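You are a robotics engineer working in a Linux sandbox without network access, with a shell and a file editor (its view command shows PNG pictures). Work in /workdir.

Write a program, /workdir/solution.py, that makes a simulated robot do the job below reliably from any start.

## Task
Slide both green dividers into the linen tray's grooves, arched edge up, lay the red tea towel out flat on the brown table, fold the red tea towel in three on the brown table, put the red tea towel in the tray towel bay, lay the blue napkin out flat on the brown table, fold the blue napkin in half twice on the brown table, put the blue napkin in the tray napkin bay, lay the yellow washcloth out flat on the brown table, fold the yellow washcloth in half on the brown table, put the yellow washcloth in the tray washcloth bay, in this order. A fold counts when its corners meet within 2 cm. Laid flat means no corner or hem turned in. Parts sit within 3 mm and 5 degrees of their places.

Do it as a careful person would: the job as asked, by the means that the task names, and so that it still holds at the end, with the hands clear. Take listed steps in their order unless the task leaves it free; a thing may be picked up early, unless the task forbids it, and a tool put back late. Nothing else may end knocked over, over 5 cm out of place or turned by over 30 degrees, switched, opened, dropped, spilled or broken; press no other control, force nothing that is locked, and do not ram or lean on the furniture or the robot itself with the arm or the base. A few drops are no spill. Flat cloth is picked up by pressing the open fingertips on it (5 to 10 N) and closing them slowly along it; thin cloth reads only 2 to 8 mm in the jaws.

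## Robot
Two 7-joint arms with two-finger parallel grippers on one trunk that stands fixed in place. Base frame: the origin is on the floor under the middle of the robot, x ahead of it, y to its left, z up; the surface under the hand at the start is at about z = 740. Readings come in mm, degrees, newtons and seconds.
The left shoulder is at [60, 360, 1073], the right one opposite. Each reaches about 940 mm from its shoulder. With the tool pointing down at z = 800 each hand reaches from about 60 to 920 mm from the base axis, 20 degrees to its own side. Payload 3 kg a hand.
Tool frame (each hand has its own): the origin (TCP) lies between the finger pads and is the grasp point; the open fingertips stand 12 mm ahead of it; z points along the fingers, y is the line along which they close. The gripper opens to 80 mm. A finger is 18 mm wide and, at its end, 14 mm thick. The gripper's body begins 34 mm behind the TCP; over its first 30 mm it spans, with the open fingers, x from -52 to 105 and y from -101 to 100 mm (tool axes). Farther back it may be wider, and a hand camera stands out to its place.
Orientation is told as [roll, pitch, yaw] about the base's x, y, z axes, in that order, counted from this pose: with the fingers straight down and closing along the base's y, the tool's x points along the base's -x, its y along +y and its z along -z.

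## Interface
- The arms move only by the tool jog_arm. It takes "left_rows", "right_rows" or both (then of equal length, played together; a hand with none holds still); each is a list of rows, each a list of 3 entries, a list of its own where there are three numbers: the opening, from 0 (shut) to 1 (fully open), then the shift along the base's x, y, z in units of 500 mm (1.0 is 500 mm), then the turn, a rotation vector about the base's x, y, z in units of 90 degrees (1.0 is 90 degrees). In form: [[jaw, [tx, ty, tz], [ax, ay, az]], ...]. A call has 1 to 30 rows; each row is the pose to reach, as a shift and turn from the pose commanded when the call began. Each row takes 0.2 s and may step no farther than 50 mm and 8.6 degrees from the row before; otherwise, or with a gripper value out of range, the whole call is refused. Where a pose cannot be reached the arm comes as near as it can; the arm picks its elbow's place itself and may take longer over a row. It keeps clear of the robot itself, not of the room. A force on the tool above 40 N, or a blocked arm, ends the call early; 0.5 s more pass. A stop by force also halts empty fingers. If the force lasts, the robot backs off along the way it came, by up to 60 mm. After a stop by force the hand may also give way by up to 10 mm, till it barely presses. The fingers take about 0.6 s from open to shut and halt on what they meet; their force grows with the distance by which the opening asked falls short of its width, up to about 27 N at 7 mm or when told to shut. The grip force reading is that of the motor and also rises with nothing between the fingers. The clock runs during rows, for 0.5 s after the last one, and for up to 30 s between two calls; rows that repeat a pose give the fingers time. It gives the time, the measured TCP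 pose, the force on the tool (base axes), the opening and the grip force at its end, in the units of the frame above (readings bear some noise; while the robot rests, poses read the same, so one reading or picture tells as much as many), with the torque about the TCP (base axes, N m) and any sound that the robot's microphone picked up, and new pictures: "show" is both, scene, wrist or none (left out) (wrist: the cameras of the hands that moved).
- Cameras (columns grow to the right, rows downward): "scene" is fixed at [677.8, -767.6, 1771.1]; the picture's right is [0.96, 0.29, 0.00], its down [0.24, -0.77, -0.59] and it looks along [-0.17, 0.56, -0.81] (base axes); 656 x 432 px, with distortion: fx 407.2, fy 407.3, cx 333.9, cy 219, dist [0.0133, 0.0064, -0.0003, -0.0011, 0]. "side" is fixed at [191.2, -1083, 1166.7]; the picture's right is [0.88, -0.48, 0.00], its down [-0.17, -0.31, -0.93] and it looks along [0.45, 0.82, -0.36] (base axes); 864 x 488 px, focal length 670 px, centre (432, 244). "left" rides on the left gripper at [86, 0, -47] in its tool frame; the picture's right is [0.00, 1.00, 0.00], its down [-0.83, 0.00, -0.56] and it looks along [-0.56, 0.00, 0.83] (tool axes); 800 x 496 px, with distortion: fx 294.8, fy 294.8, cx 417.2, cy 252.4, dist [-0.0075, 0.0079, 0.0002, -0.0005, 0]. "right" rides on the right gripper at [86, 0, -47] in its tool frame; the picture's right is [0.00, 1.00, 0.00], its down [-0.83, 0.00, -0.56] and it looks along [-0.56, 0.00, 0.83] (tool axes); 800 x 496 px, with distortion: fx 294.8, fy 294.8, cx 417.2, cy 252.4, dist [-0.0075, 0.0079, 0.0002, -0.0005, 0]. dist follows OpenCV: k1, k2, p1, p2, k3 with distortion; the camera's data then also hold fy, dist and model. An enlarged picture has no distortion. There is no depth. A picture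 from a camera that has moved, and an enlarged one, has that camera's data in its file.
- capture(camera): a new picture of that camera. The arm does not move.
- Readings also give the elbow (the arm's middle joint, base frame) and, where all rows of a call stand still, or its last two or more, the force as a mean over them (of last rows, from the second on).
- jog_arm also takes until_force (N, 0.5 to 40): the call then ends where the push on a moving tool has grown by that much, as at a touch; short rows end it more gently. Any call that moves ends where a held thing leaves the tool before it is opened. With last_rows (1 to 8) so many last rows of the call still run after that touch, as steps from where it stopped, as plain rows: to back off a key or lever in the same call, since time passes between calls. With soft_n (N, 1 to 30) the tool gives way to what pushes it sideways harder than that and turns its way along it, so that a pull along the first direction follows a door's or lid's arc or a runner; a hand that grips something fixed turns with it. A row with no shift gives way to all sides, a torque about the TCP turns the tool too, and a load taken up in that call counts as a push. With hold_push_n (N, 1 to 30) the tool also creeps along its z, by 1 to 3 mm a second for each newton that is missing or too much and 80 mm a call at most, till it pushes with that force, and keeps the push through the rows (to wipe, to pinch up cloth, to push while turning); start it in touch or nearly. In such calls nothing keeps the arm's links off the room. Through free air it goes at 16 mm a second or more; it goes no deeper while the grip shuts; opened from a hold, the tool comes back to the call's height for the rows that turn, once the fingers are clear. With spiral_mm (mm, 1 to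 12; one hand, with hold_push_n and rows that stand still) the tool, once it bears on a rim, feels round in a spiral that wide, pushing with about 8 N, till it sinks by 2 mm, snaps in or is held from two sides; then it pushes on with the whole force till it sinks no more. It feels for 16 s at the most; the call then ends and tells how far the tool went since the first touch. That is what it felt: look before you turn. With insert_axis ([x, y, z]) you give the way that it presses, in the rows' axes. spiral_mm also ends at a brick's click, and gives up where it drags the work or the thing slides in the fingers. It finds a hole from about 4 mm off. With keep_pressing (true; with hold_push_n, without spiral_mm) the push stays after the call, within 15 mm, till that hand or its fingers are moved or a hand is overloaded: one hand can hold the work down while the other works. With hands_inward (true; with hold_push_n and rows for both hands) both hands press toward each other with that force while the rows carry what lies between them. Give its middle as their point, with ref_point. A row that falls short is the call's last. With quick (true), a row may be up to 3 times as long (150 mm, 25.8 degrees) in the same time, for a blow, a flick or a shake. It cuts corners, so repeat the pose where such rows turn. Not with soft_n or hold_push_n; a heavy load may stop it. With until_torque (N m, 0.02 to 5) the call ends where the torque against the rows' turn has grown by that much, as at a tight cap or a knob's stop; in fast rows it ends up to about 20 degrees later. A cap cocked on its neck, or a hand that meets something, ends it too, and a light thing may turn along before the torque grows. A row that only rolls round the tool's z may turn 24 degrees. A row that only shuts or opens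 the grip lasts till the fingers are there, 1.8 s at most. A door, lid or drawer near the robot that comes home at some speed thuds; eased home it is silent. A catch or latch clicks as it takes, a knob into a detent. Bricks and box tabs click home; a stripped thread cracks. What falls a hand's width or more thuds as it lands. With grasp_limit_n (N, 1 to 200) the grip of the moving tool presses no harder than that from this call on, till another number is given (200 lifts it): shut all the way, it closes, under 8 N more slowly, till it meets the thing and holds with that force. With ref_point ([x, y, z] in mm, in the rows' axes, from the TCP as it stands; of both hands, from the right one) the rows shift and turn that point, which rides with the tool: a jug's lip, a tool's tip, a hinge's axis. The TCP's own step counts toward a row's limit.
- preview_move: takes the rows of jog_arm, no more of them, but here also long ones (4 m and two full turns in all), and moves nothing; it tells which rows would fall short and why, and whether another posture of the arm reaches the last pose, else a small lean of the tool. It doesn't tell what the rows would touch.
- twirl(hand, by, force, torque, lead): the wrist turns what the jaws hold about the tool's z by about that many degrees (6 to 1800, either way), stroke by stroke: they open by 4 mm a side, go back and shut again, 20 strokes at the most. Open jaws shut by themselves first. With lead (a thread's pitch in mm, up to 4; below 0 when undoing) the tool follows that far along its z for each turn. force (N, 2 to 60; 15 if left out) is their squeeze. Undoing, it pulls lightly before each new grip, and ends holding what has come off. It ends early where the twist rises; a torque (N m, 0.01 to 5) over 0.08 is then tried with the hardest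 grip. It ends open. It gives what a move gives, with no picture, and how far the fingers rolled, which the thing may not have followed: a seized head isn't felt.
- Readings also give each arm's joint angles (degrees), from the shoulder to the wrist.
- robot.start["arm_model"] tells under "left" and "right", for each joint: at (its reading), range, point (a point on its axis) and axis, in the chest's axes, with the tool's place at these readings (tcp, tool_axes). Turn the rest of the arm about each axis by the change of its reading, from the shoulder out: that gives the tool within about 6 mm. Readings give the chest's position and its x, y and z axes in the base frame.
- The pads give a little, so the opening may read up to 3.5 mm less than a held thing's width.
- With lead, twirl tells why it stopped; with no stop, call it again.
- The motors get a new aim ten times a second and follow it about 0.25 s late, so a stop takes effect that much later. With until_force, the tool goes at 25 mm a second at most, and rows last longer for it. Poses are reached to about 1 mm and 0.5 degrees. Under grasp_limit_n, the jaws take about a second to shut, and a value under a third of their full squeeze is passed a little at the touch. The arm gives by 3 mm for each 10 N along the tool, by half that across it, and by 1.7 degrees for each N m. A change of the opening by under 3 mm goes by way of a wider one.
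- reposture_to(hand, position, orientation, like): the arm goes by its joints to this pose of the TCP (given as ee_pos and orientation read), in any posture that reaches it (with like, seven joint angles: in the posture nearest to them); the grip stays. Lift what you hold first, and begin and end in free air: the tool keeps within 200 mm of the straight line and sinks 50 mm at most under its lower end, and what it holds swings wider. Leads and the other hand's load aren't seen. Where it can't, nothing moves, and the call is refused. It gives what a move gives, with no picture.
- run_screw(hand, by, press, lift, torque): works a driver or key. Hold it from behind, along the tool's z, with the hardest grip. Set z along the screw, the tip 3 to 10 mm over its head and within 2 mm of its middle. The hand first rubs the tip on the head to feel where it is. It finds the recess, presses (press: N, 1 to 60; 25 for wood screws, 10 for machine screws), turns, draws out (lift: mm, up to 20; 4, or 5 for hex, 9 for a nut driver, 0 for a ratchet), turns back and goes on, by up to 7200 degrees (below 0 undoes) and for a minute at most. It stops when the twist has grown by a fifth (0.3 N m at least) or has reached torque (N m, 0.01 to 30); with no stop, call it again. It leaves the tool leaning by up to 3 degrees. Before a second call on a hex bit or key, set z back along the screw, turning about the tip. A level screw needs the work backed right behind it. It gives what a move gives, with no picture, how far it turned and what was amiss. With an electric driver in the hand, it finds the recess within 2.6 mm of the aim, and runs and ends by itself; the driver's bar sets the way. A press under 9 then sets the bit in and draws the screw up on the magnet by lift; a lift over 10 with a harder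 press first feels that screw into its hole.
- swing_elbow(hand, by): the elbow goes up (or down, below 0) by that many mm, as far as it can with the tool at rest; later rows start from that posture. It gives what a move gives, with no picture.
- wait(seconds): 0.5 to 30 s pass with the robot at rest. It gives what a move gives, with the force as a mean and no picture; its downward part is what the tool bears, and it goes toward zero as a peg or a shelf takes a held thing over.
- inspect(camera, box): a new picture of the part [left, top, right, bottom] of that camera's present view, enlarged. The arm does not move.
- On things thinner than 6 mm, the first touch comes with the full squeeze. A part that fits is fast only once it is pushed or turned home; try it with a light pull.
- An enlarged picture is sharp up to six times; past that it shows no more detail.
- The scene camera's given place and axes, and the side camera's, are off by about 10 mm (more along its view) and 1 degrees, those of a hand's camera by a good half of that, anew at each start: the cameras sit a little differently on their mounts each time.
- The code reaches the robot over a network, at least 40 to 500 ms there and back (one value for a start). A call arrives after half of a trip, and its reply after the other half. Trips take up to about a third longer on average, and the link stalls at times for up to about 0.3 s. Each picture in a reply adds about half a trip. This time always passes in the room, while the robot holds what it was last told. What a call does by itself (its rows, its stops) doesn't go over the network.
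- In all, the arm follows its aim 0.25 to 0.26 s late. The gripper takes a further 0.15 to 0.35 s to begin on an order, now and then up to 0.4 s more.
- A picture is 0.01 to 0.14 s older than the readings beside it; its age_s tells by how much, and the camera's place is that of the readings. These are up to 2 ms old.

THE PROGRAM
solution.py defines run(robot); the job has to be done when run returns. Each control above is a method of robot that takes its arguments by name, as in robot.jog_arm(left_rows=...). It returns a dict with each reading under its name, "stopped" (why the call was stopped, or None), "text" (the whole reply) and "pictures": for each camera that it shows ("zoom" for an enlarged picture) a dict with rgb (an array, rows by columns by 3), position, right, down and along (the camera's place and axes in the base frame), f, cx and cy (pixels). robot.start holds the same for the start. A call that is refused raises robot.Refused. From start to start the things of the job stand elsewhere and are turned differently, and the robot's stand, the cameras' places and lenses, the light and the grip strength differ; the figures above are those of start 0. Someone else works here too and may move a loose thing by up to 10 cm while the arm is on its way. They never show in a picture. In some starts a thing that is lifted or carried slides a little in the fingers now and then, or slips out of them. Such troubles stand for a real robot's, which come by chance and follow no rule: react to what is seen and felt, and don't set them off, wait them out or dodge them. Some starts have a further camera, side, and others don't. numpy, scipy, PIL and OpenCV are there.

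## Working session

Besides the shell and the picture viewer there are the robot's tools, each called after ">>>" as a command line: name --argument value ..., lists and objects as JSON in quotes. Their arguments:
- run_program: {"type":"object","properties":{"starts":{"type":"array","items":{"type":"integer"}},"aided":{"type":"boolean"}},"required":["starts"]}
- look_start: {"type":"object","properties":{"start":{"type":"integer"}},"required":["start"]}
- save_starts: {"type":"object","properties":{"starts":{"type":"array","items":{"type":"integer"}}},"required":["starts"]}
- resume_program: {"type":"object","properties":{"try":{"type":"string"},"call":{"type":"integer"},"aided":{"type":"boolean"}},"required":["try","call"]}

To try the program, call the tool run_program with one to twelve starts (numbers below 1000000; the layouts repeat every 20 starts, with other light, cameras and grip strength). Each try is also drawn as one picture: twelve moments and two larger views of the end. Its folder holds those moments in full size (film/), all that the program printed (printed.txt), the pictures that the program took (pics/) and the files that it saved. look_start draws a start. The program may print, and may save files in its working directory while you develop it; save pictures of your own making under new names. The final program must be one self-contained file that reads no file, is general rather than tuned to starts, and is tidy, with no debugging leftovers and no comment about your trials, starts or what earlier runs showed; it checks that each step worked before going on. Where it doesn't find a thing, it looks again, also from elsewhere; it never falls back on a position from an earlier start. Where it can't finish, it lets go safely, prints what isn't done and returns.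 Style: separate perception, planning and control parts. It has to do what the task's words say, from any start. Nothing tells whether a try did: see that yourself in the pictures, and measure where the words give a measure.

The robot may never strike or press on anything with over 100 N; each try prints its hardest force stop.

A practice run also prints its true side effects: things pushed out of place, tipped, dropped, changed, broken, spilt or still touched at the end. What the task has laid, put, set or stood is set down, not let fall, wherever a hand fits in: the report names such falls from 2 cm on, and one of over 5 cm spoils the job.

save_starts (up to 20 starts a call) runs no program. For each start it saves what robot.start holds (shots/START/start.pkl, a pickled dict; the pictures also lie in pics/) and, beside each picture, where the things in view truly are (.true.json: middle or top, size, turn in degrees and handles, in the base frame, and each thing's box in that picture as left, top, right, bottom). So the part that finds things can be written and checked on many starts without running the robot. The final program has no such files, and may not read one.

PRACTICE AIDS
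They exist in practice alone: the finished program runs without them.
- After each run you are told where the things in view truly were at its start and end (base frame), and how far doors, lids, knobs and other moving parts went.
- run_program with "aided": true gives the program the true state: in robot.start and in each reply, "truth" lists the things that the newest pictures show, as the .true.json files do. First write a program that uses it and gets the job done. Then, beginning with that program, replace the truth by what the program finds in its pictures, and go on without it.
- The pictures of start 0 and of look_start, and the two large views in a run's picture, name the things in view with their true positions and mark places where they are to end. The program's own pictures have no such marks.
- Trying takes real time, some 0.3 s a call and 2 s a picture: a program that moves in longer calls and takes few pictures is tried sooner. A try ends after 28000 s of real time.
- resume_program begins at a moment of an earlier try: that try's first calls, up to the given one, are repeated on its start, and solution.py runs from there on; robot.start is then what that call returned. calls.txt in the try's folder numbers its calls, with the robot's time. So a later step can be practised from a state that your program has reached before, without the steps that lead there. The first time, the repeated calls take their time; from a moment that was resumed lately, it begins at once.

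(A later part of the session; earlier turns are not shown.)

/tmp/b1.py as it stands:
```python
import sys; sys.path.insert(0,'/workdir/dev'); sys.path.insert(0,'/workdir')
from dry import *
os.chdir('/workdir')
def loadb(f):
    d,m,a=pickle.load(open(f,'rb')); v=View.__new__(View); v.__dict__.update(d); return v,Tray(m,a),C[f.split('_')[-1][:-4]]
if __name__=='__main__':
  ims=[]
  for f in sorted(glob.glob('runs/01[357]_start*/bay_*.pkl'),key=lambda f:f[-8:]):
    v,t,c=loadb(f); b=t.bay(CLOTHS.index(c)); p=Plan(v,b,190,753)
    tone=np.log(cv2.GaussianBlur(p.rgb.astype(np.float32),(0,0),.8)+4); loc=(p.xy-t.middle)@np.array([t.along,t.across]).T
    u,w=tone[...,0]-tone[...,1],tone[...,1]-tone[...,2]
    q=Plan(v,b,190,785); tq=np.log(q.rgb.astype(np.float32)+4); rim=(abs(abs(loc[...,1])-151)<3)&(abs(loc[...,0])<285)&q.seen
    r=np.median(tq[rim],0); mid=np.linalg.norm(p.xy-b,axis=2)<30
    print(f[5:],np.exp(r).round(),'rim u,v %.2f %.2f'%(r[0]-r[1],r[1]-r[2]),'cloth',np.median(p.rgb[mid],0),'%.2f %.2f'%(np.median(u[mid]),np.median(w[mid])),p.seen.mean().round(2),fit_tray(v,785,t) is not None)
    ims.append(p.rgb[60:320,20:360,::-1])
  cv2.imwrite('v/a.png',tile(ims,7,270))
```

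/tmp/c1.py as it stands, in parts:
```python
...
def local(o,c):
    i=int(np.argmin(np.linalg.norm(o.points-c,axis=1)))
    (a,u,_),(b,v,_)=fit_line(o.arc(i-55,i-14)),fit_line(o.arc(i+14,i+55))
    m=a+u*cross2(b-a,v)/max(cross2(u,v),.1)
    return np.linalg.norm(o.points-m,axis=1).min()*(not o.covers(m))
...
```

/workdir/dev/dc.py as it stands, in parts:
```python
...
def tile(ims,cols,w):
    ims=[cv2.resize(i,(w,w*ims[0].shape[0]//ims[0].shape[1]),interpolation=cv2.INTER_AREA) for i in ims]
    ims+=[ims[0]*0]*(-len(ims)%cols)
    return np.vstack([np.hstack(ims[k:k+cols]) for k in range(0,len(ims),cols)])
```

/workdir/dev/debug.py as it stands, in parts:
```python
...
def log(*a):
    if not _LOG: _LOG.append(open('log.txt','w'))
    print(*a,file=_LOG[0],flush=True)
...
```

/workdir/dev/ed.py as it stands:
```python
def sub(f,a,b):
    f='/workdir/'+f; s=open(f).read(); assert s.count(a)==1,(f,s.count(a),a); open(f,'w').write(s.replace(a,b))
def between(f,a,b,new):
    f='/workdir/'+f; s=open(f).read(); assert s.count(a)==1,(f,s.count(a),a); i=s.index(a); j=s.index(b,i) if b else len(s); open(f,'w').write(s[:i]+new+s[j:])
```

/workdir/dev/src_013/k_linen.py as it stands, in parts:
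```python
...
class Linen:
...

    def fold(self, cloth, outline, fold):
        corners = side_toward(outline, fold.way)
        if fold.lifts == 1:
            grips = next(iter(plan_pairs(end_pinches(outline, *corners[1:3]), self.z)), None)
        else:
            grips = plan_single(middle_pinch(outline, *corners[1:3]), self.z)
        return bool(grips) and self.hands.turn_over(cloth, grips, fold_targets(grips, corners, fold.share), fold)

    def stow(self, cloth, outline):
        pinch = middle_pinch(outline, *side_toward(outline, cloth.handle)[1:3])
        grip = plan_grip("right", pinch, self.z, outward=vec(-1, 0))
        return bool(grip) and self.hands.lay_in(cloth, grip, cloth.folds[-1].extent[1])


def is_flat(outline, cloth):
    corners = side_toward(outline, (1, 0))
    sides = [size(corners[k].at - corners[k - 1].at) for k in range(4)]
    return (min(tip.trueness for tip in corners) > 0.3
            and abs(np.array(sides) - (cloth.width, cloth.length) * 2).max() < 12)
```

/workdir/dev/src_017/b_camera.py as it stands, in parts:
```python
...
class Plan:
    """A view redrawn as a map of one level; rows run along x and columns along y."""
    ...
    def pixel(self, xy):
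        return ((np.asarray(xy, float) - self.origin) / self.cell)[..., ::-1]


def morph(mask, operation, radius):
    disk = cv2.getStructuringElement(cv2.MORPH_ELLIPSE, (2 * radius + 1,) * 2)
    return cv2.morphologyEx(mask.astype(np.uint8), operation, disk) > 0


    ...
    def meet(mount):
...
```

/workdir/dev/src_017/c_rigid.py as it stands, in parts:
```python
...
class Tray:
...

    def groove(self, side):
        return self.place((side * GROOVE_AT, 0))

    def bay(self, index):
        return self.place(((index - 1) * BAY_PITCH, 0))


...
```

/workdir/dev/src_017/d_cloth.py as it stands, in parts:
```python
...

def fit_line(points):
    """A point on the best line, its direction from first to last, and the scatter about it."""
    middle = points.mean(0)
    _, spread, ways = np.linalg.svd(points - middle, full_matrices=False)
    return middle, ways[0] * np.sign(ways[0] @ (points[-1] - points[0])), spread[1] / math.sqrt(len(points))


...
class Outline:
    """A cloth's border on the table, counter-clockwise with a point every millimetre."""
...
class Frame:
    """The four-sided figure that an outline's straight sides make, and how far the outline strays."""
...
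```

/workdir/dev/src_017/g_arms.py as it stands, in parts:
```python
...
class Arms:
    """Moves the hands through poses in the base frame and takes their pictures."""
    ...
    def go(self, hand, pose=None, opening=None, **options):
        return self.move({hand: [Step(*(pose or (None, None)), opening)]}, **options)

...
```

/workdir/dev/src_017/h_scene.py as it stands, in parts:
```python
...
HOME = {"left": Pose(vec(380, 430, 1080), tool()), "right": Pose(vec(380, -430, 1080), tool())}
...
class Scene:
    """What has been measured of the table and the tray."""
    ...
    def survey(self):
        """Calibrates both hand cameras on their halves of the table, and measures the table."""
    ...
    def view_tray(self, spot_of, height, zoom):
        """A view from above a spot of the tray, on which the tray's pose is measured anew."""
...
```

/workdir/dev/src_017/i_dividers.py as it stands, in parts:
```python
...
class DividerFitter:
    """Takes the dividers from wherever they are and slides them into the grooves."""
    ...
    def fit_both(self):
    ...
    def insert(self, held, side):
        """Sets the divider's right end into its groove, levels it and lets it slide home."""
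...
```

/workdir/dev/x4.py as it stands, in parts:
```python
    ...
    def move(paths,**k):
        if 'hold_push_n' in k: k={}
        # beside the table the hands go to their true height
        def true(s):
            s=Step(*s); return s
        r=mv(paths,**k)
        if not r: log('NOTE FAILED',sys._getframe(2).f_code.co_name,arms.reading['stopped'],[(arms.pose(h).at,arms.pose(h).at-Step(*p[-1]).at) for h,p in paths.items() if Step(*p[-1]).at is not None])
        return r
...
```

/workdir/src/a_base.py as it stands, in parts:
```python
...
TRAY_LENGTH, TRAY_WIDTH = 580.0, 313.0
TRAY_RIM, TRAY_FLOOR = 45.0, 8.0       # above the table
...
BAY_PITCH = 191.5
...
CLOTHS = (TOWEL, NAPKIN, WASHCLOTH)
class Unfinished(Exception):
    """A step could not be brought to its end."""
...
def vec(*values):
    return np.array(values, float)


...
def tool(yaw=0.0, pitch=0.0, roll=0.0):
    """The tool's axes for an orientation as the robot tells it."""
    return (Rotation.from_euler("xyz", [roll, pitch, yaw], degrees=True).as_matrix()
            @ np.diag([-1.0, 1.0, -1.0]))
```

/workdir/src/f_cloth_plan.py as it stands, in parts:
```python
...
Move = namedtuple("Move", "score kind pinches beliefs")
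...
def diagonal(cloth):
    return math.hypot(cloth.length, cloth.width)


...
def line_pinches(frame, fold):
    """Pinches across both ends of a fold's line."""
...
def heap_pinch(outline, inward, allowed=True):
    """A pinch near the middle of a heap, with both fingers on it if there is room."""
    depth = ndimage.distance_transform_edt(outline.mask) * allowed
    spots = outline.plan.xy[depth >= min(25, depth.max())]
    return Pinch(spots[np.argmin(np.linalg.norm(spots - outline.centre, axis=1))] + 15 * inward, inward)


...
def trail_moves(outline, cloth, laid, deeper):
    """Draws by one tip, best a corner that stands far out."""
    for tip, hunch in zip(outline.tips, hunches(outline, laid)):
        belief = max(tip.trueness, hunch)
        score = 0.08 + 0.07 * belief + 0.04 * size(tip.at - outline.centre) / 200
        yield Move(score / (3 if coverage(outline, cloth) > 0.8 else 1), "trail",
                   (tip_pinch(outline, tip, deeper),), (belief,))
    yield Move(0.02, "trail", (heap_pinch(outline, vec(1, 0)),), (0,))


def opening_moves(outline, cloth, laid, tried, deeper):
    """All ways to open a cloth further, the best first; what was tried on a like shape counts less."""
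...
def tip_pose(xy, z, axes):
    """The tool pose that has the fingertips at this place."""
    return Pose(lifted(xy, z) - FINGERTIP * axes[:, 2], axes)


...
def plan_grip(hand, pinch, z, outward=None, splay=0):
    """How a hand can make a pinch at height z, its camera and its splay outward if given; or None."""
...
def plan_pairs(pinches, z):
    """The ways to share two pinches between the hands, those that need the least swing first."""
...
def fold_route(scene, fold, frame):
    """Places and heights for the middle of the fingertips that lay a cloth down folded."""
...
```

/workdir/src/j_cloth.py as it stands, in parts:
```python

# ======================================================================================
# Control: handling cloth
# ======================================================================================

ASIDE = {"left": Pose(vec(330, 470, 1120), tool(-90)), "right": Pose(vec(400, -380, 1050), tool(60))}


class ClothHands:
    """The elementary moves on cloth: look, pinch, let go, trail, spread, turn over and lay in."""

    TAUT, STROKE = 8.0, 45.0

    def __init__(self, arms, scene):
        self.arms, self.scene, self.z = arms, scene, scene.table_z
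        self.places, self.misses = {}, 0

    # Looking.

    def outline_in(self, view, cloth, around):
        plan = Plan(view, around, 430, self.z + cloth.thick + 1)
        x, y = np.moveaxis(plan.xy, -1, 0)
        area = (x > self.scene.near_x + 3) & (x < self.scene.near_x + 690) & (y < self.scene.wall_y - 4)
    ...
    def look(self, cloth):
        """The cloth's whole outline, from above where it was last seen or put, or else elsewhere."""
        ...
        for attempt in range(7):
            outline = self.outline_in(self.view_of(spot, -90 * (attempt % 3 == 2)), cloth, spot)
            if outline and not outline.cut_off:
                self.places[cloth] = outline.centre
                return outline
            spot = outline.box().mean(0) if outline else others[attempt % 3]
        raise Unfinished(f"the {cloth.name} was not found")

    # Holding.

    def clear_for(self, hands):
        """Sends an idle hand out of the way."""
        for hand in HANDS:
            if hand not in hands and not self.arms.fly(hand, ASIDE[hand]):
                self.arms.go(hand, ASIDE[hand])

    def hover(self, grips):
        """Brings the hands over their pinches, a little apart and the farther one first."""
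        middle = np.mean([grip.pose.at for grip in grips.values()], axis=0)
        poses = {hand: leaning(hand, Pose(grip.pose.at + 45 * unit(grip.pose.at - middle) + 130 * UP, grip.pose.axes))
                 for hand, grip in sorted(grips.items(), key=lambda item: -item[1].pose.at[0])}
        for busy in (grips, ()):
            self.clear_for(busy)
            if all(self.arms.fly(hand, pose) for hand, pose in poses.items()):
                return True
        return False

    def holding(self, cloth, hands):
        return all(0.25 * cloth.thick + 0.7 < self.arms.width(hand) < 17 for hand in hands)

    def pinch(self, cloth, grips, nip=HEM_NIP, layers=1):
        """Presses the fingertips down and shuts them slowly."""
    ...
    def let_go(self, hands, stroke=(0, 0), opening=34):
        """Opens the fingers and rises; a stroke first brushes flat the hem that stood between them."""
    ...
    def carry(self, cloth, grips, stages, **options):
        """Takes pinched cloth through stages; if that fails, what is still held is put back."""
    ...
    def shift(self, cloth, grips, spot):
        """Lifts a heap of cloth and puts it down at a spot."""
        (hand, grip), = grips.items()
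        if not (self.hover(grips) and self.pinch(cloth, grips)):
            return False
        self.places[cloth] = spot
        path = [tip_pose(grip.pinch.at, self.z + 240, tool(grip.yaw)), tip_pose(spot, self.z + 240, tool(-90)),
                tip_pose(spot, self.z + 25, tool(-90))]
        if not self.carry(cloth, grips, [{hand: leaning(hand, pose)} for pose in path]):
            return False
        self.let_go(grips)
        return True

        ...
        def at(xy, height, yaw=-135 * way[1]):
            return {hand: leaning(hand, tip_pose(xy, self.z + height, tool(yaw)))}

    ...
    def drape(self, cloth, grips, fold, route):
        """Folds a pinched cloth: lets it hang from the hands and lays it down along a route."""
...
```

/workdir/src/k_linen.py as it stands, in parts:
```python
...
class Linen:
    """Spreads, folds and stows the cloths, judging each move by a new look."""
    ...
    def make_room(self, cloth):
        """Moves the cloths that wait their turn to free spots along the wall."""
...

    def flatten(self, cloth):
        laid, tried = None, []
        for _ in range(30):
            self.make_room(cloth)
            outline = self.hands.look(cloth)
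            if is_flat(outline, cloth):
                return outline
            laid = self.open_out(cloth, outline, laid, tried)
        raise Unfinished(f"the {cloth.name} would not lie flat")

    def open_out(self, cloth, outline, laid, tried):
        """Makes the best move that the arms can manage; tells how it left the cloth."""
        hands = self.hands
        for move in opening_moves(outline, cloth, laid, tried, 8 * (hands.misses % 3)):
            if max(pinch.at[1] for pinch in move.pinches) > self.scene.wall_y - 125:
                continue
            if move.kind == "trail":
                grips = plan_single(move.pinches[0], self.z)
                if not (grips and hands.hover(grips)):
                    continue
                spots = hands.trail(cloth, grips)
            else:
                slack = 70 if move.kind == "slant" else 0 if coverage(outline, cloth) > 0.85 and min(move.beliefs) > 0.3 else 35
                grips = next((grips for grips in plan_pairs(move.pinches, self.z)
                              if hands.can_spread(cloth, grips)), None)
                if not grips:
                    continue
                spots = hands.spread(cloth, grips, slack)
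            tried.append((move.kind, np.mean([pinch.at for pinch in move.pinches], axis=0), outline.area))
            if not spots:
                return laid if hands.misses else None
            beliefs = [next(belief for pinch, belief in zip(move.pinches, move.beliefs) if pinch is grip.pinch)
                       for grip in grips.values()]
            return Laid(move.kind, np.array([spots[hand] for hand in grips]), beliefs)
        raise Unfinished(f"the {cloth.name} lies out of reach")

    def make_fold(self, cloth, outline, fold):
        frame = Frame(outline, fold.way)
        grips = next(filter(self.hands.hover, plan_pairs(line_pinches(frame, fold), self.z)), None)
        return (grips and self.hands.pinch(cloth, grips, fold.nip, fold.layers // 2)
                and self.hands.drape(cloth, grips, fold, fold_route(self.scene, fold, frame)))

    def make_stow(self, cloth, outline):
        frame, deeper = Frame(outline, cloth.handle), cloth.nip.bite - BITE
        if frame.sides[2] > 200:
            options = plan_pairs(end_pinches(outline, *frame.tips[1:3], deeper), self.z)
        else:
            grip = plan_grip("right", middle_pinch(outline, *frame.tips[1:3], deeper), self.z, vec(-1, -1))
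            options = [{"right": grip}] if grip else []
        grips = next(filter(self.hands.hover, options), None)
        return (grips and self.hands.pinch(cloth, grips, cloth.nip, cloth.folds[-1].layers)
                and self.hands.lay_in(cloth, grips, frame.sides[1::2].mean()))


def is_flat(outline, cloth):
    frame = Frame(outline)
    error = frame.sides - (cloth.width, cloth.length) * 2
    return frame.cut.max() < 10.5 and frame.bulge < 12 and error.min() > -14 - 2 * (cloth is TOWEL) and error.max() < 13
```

View /workdir/v/a.png

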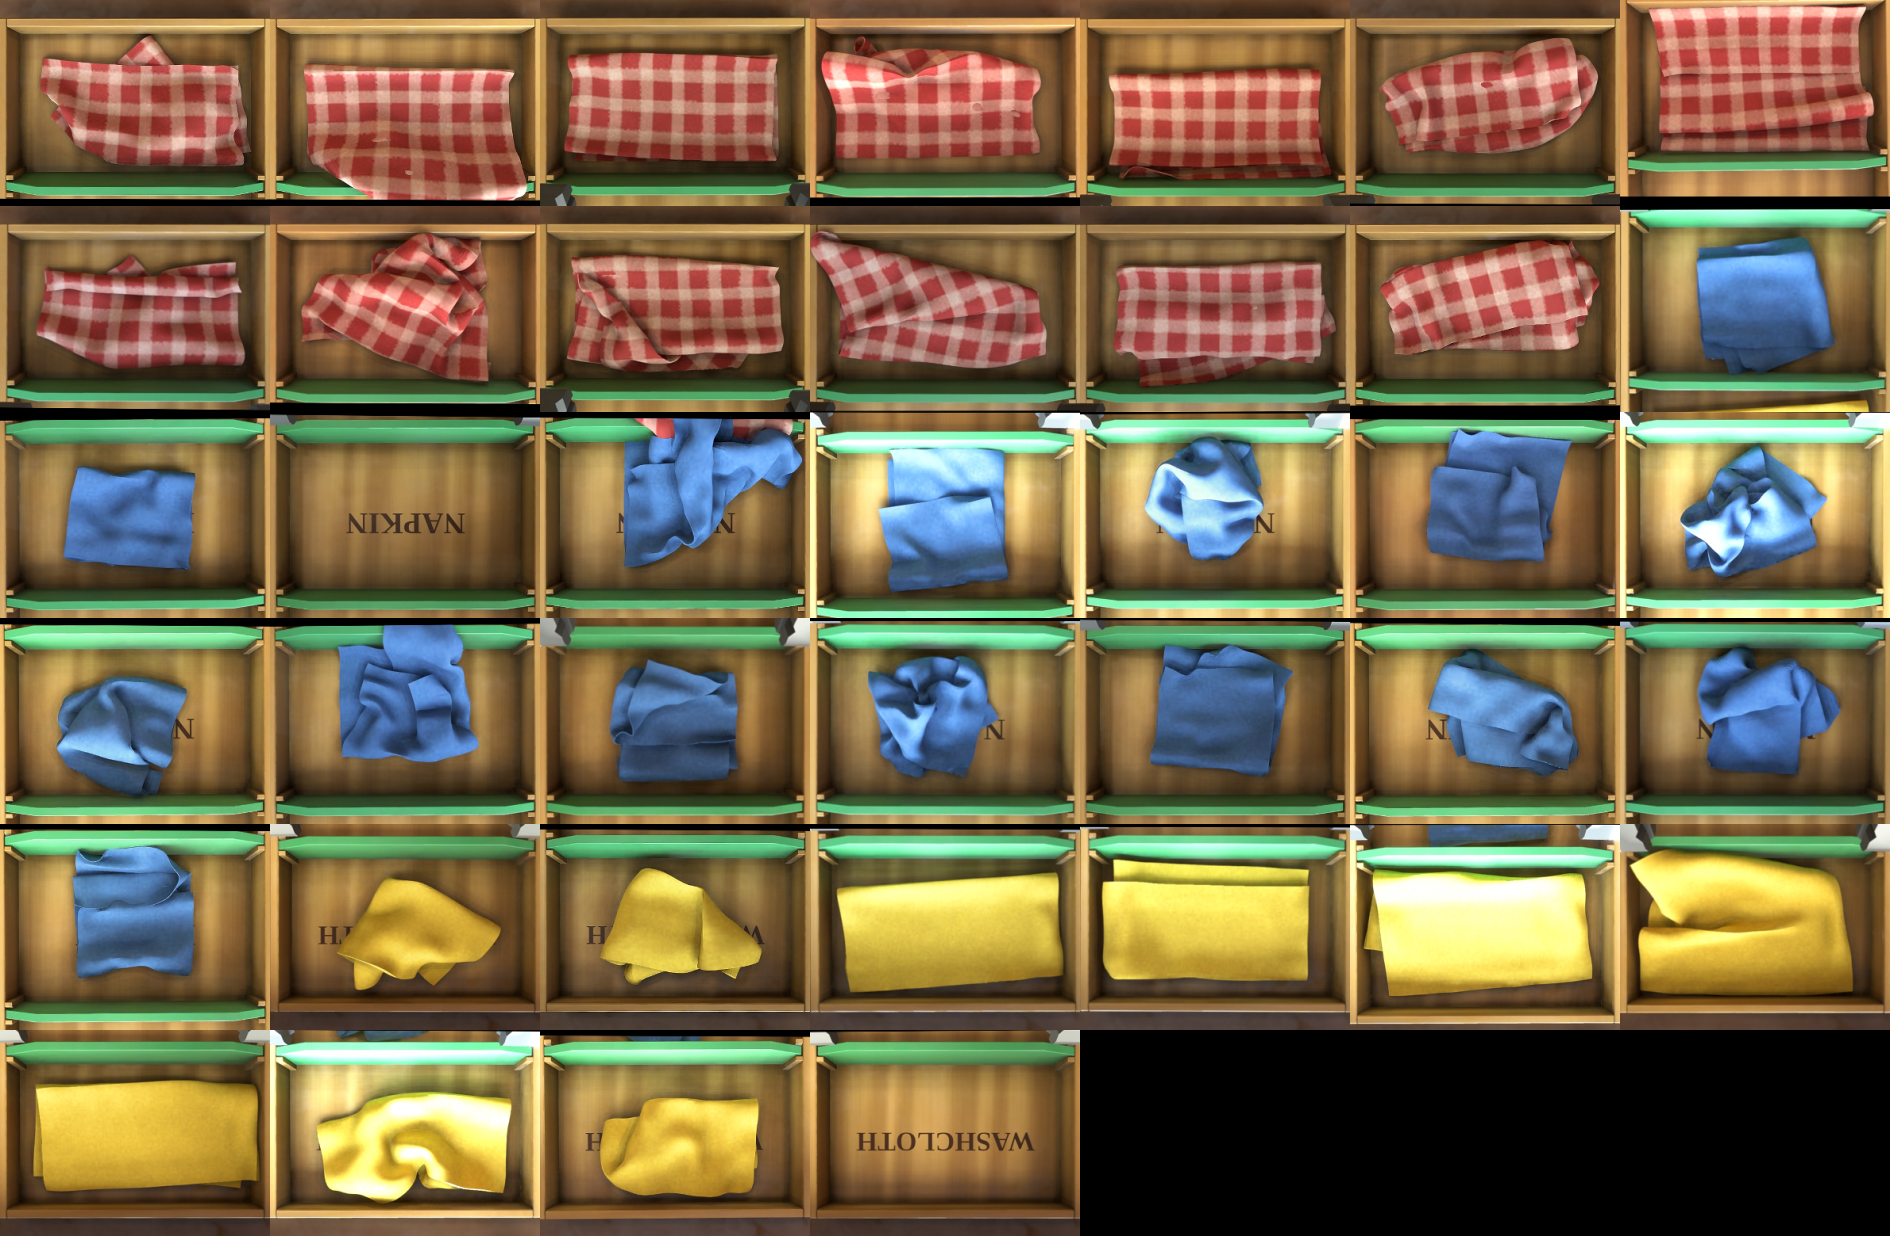

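```bash
cd /workdir; cat > /tmp/e3.py <<'EOF'
from ed import *
d='src/d_cloth.py'
sub(d,'def fit_line(points):','''def bay_mask(plan, colour, area):
    """The region of a map of the tray that the cloth of this colour covers, or None; judged against the wood."""
    rgb = cv2.GaussianBlur(plan.rgb.astype(np.float32), (0, 0), 0.8)
    u, v = np.moveaxis(-np.diff(np.log(rgb + 4)), -1, 0)
    area = area & plan.seen
    wooden = area & (u > 0) & (u < 0.42) & (v > 0.28) & (v < 0.75)
    if wooden.sum() > 500:
        u, v = u - np.median(u[wooden]), v - np.median(v[wooden])
    mask = {"red": (u - v > 0.22) & (v < -0.1),
            "blue": (u + v < -0.6) & (v < -0.35) & (v - u < 0.4) & (rgb[..., 2] >= rgb[..., 1] - 1),
            "yellow": (v - u > 0.27) & (u > -0.42) & (v > 0.15) | (rgb[..., :2].min(-1) > 250) & (rgb[..., 2] < 235)}
    mask = morph(ndimage.binary_fill_holes(morph(mask[colour] & area, cv2.MORPH_CLOSE, 1)), cv2.MORPH_OPEN, 2)
    labels, count = ndimage.label(mask)
    mask = labels == 1 + np.argmax(np.bincount(labels.ravel(), minlength=count + 2)[1:])
    return mask if mask.sum() > 3000 else None


def fit_line(points):''')
open('/workdir/'+d,'a').write('''

def is_flat(outline, cloth):
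    """True if the whole cloth shows, its length along x, with square corners and straight hems."""
    frame = Frame(outline)
    error = frame.sides - (cloth.width, cloth.length) * 2
    return frame.cut.max() < 7.8 and frame.bulge < 11 and error.min() > -8 - 0.018 * cloth.length and error.max() < 13


def is_folded(outline, fold):
    """True if the outline is the one that this fold makes when the corners meet."""
    frame = Frame(outline)
    error = frame.sides - fold.extent[::-1] * 2
    return frame.cut.max() < 12 and frame.bulge < 12 and error.min() > -14 and error.max() < 13
''')
sub('src/c_rigid.py','''    def groove(self, side):''','''    def local(self, xy):
        return (xy - self.middle) @ np.transpose([self.along, self.across])

    def groove(self, side):''')
j='src/j_cloth.py'
sub(j,'''    # Holding.
''','''    def look_in_bay(self, cloth):
        """Measures the tray anew; the outline of the cloth if it lies in or on its bay, else None."""
        scene, index = self.scene, CLOTHS.index(cloth)
        self.clear_for(["right"])
        view = scene.view_tray(lambda tray: tray.bay(index), 300, 0.72)
        plan = Plan(view, scene.tray.bay(index), 200, self.z + TRAY_FLOOR + cloth.folds[-1].layers * cloth.thick + 1)
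        mask = bay_mask(plan, cloth.colour, (abs(scene.tray.local(plan.xy)) < (TRAY_LENGTH / 2 + 10, 165)).all(-1))
        return None if mask is None else Outline(plan, mask)

    # Holding.
''')
between(j,'        self.places[cloth] = spot\n        path','        if not self.carry(cloth, grips, [{hand: leaning','''        yaw, high = -90 if hand == "left" else 60, self.z + 0.7 * diagonal(cloth)
        path = [tip_pose(grip.pinch.at, high, tool(grip.yaw)), tip_pose(spot, high, tool(yaw)),
                tip_pose(spot, self.z + 25, tool(yaw))]
''')
sub(j,'''            return False
        self.let_go(grips)
        return True

    def trail''','''            return False
        self.places[cloth] = spot
        self.let_go(grips)
        return True

    def trail''')
k='src/k_linen.py'
between(k,'    def flatten(','    def open_out','''    def put_away(self, cloth):
        """Takes a cloth from heap to bay, beginning anew whenever a step has left it out of shape."""
        for attempt in range(12):
            outline = self.flatten(cloth, shake=attempt > 0)
            for fold in cloth.folds:
                outline = outline and self.fold(cloth, outline, fold)
            if outline and self.stow(cloth, outline):
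                self.waiting.remove(cloth)
                return
        raise Unfinished(f"the {cloth.name} would not stay folded")

    def flatten(self, cloth, shake):
        """The outline of the cloth lying flat; to shake out old folds it is first drawn by its top layer."""
        laid, tried = None, []
        for count in range(30):
            if self.arms.reading["t"] > self.PATIENCE:
                break
            self.make_room(cloth)
            outline = self.hands.look(cloth)
            moves = opening_moves(outline, cloth, laid, tried, 8 * (self.hands.misses % 3))
            if shake and not count:
                moves.insert(0, heap_move(outline))
            elif is_flat(outline, cloth):
                return outline
            laid = self.open_out(cloth, outline, moves, laid, tried)
        raise Unfinished(f"the {cloth.name} would not lie flat")

''')
sub(k,'def open_out(self, cloth, outline, laid, tried):','def open_out(self, cloth, outline, moves, laid, tried):')
sub(k,'''        for move in opening_moves(outline, cloth, laid, tried, 8 * (hands.misses % 3)):
            if max(pinch.at[1] for pinch in move.pinches) > self.scene.wall_y - 125:
''','''        for move in moves:
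            if any(pinch.at[1] > self.scene.wall_y - 125 or (pinch.at - 50 * pinch.inward)[0] < self.scene.near_x
                   for pinch in move.pinches):
''')
sub(k,'''    def __init__(self, arms, scene):''','''    PATIENCE = 4200

    def __init__(self, arms, scene):''')
between(k,'    def make_fold','    def make_stow','''    def fold(self, cloth, outline, fold):
        """Makes a fold; the new outline, or None if the cloth has to be spread again."""
        sides = Frame(outline).sides
        for _ in range(3):
            self.make_fold(cloth, outline, fold)
            outline = self.hands.look(cloth)
            if is_folded(outline, fold):
                return outline
            if abs(Frame(outline).sides - sides).max() > 12 or Frame(outline).cut.max() > 12:
                break
        return None

    def make_fold(self, cloth, outline, fold):
        frame = Frame(outline, fold.way)
        grips = next(filter(self.hands.hover, plan_pairs(line_pinches(frame, fold), self.z)), None)
        return (grips and self.hands.pinch(cloth, grips, fold.nip, fold.layers // 2)
                and self.hands.drape(cloth, grips, fold, fold_route(self.scene, fold, frame)))

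    def stow(self, cloth, outline):
        """Puts a folded cloth in its bay; False if it is back on the table and has to be spread again."""
        self.hands.look_in_bay(cloth)
        for _ in range(3):
            self.make_stow(cloth, outline)
            stowed = self.hands.look_in_bay(cloth)
            if stowed and is_folded(stowed, cloth.folds[-1]) and (
                    abs(self.scene.tray.local(stowed.points) - ((CLOTHS.index(cloth) - 1) * BAY_PITCH, 0)) < (97, 152)).all():
                return True
            if stowed:
                self.take_out(cloth, stowed)
                return False
            outline = self.hands.look(cloth)
            if not is_folded(outline, cloth.folds[-1]):
                break
        return False

    def take_out(self, cloth, outline):
        """Lifts a cloth from its bay, where the hand's body fits between the dividers, onto the table."""
        for _ in range(4):
            tray = self.scene.tray
            outward = tray.along * (1 if cloth is CLOTHS[-1] else -1)
            offset = outline.plan.xy - tray.bay(CLOTHS.index(cloth))
            allowed = (abs(offset @ outward + 26) < 9) & (abs(offset @ tray.across) < 95)
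            grip = (outline.mask & allowed).any() and plan_grip(
                "right", heap_pinch(outline, tray.across, allowed), self.z + TRAY_FLOOR, outward)
            if grip:
                self.hands.shift(cloth, {"right": grip}, vec(self.scene.near_x + 190, 100))
            outline = self.hands.look_in_bay(cloth)
            if not outline:
                return
        raise Unfinished(f"the {cloth.name} lies in the tray out of shape")

''')
between(k,'\n\ndef is_flat',None,'')
f='src/f_cloth_plan.py'
sub(f,'''    yield Move(0.02, "trail", (heap_pinch(outline, vec(1, 0)),), (0,))
''','''    yield heap_move(outline)


def heap_move(outline):
    return Move(0.02, "trail", (heap_pinch(outline, vec(1, 0)),), (0,))
''')
open('/workdir/src/z_job.py','w').write('''

# ======================================================================================
# The job
# ======================================================================================

def run(robot):
    arms, left_to_do = Arms(robot), ["fit the dividers", *(f"fold and stow the {cloth.name}" for cloth in CLOTHS)]
    try:
        scene = Scene(arms)
        scene.survey()
        arms.go("left", HOME["left"])
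        DividerFitter(arms, scene).fit_both()
        left_to_do.pop(0)
        linen = Linen(arms, scene)
        for cloth in CLOTHS:
            linen.put_away(cloth)
            left_to_do.pop(0)
    except (Unfinished, robot.Refused) as trouble:
        print(f"Stopped: {trouble}. Not done: {'; '.join(left_to_do)}.")
''')
EOF
PYTHONPATH=dev python3 /tmp/e3.py; dev/build.sh; cat > /tmp/b2.py <<'EOF'
exec(open('/tmp/b1.py').read().split("if __name__")[0])
ims=[]
for f in sorted(glob.glob('runs/01[357]_start*/bay_*.pkl'),key=lambda f:f[-8:]):
    v,t,c=loadb(f); b=t.bay(CLOTHS.index(c)); p=Plan(v,b,200,753)
    m=bay_mask(p,c.colour,(abs(t.local(p.xy))<(300,165)).all(-1)); im=p.rgb[:,:,::-1].copy()
    if m is not None:
        o=Outline(p,m); F=Frame(o); cv2.polylines(im,[np.round(p.pixel(o.points)).astype(np.int32)],True,(255,0,255),1)
        cv2.putText(im,' '.join('%d'%s for s in F.sides)+' c%d b%d %s'%(F.cut.max(),F.bulge,'OK'*int(is_folded(o,c.folds[-1]))),(32,90),0,.55,(255,255,255),2)
    ims.append(im[70:330,30:370])
cv2.imwrite('v/a.png',tile(ims,7,280))
EOF
python3 /tmp/b2.py; sed -n 1,60p src/i_dividers.py
```

```text
# ======================================================================================
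# Control: the dividers
# ======================================================================================

class DividerFitter:
    """Takes the dividers from wherever they are and slides them into the grooves."""

    HEIGHT, ZOOM = 260, 0.72

    def __init__(self, arms, scene):
        self.arms, self.scene = arms, scene
        self.floor_z = scene.table_z + TRAY_FLOOR
        self.rim_z = scene.table_z + TRAY_RIM
        self.carry_z = self.rim_z + 35
        self.clear_spot = vec(scene.near_x + 160, -20)
        self.filled = []
        self.hints = [spot for spot, _ in GreenShapes(scene.first_views["right"]).patches(self.rim_z)]

    def fit_both(self):
        for side in (1, -1):
            for attempt in range(10):
                occupants = self.look_at_groove(side, attempt)
                if occupants is None:
                    continue
                if any(is_seated(divider, self.scene.tray, side, self.floor_z) for divider in occupants):
                    self.filled.append(side)
                    break
                held = self.take(occupants[0] if occupants else self.find_loose())
                if held:
                    self.insert(held, side)
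            else:
                raise Unfinished("a divider would not go into its groove")

    # Looking.

    def measure(self, spot, angle, view=None, variant=0):
        """The dividers near a spot, from a view straight down and one from either side."""
        target, yaw = lifted(spot, self.rim_z), 90 + angle % 180
        view = view or self.arms.view_from("right", overhead("right", target, self.HEIGHT, yaw), self.ZOOM)
        slanted = [viewpoint(target, self.HEIGHT, yaw + flip, pitch)
                   for flip in (0, 180) for pitch in ((10, 54), (54, 10))[variant % 2]]
        slanted = min(slanted, key=lambda pose: (not feasible("right", pose), reach_margin("right", pose) < 40))
        return find_dividers([view, self.arms.view_from("right", slanted, self.ZOOM)], self.rim_z - 10)

    def look_at_groove(self, side, variant):
        """The dividers in or over a groove; None if something green there can't be made out."""
        view = self.scene.view_tray(lambda tray: tray.groove(side), self.HEIGHT, self.ZOOM)
        tray = self.scene.tray
        line = lifted(tray.place(np.stack(np.meshgrid(side * GROOVE_AT + np.arange(-6, 7, 3),
                                                      np.arange(-140, 141, 4)), -1)), self.rim_z)
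        if GreenShapes(view).share(line.reshape(-1, 3)) < 0.02:
            return []
        found = self.measure(tray.groove(side), tray.angle + 90, view, variant)
        return [divider for divider in found if self.is_loose(divider)] or None

    def is_loose(self, divider):
        return not any(is_seated(divider, self.scene.tray, side, self.floor_z) for side in self.filled)

    def loose_patches(self, view):
```

View /workdir/v/a.png

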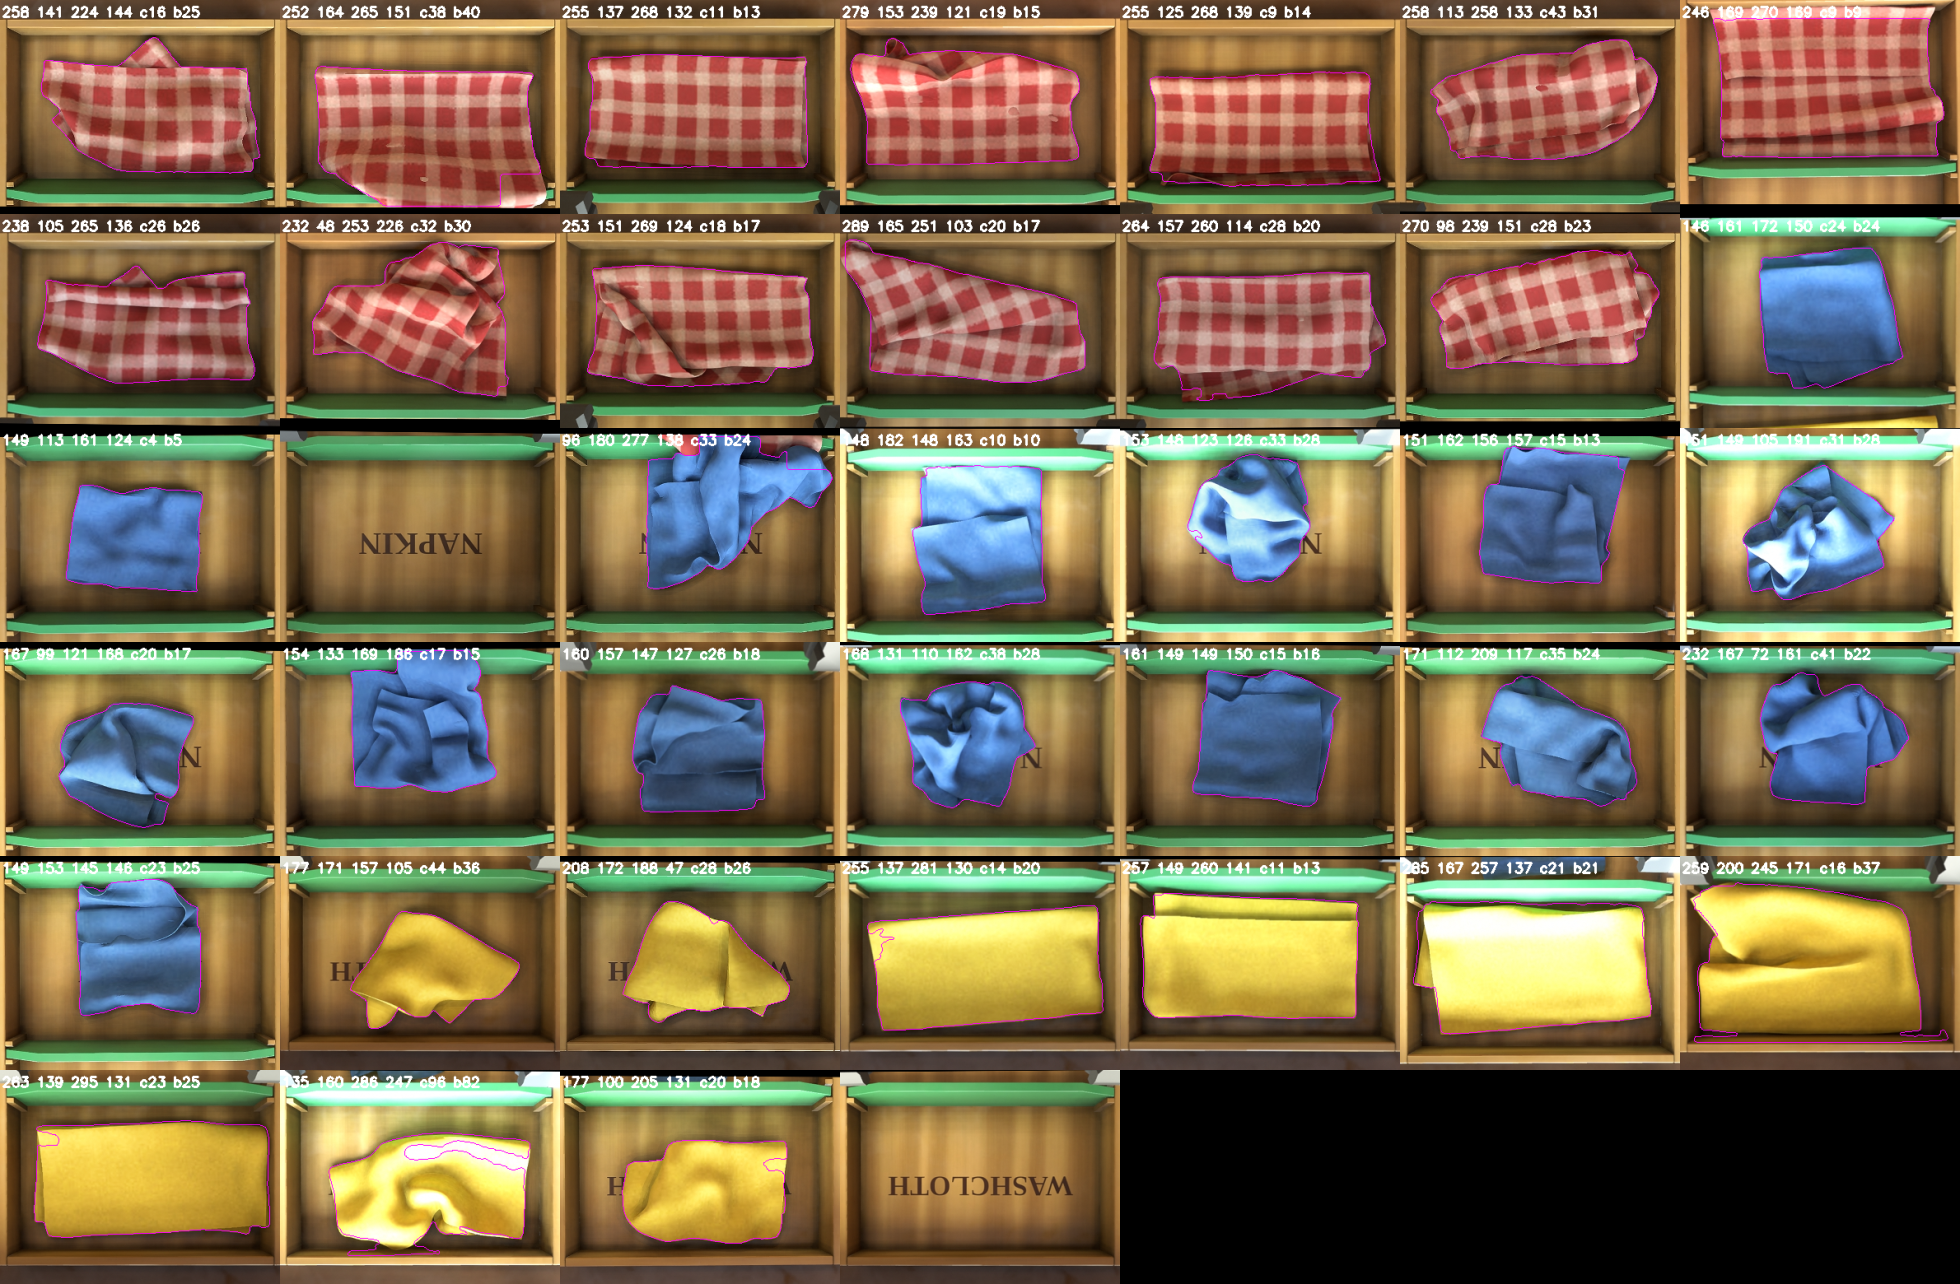

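```bash
cd /workdir; cat > /tmp/b3.py <<'EOF'
exec(open('/tmp/b1.py').read().split("if __name__")[0])
ims=[]
for f in sorted(glob.glob('runs/01[357]_start*/bay_yellow.pkl')):
    v_,t,c=loadb(f); b=t.bay(CLOTHS.index(c)); p=Plan(v_,b,200,753); area=(abs(t.local(p.xy))<(300,165)).all(-1)&p.seen
    rgb=cv2.GaussianBlur(p.rgb.astype(np.float32),(0,0),.8); u,v=np.moveaxis(-np.diff(np.log(rgb+4)),-1,0)
    w=area&(u>0)&(u<.42)&(v>.28)&(v<.75); u-=np.median(u[w]); v-=np.median(v[w])
    g=lambda a:cv2.applyColorMap(np.clip(a*300+100,0,255).astype(np.uint8),cv2.COLORMAP_TURBO)[70:330,30:370]
    ims+=[p.rgb[70:330,30:370,::-1],g(v-u),g(-2*u)]
cv2.imwrite('v/a.png',tile(ims,6,320))
EOF
python3 /tmp/b3.py
```

```text
(no output)
```

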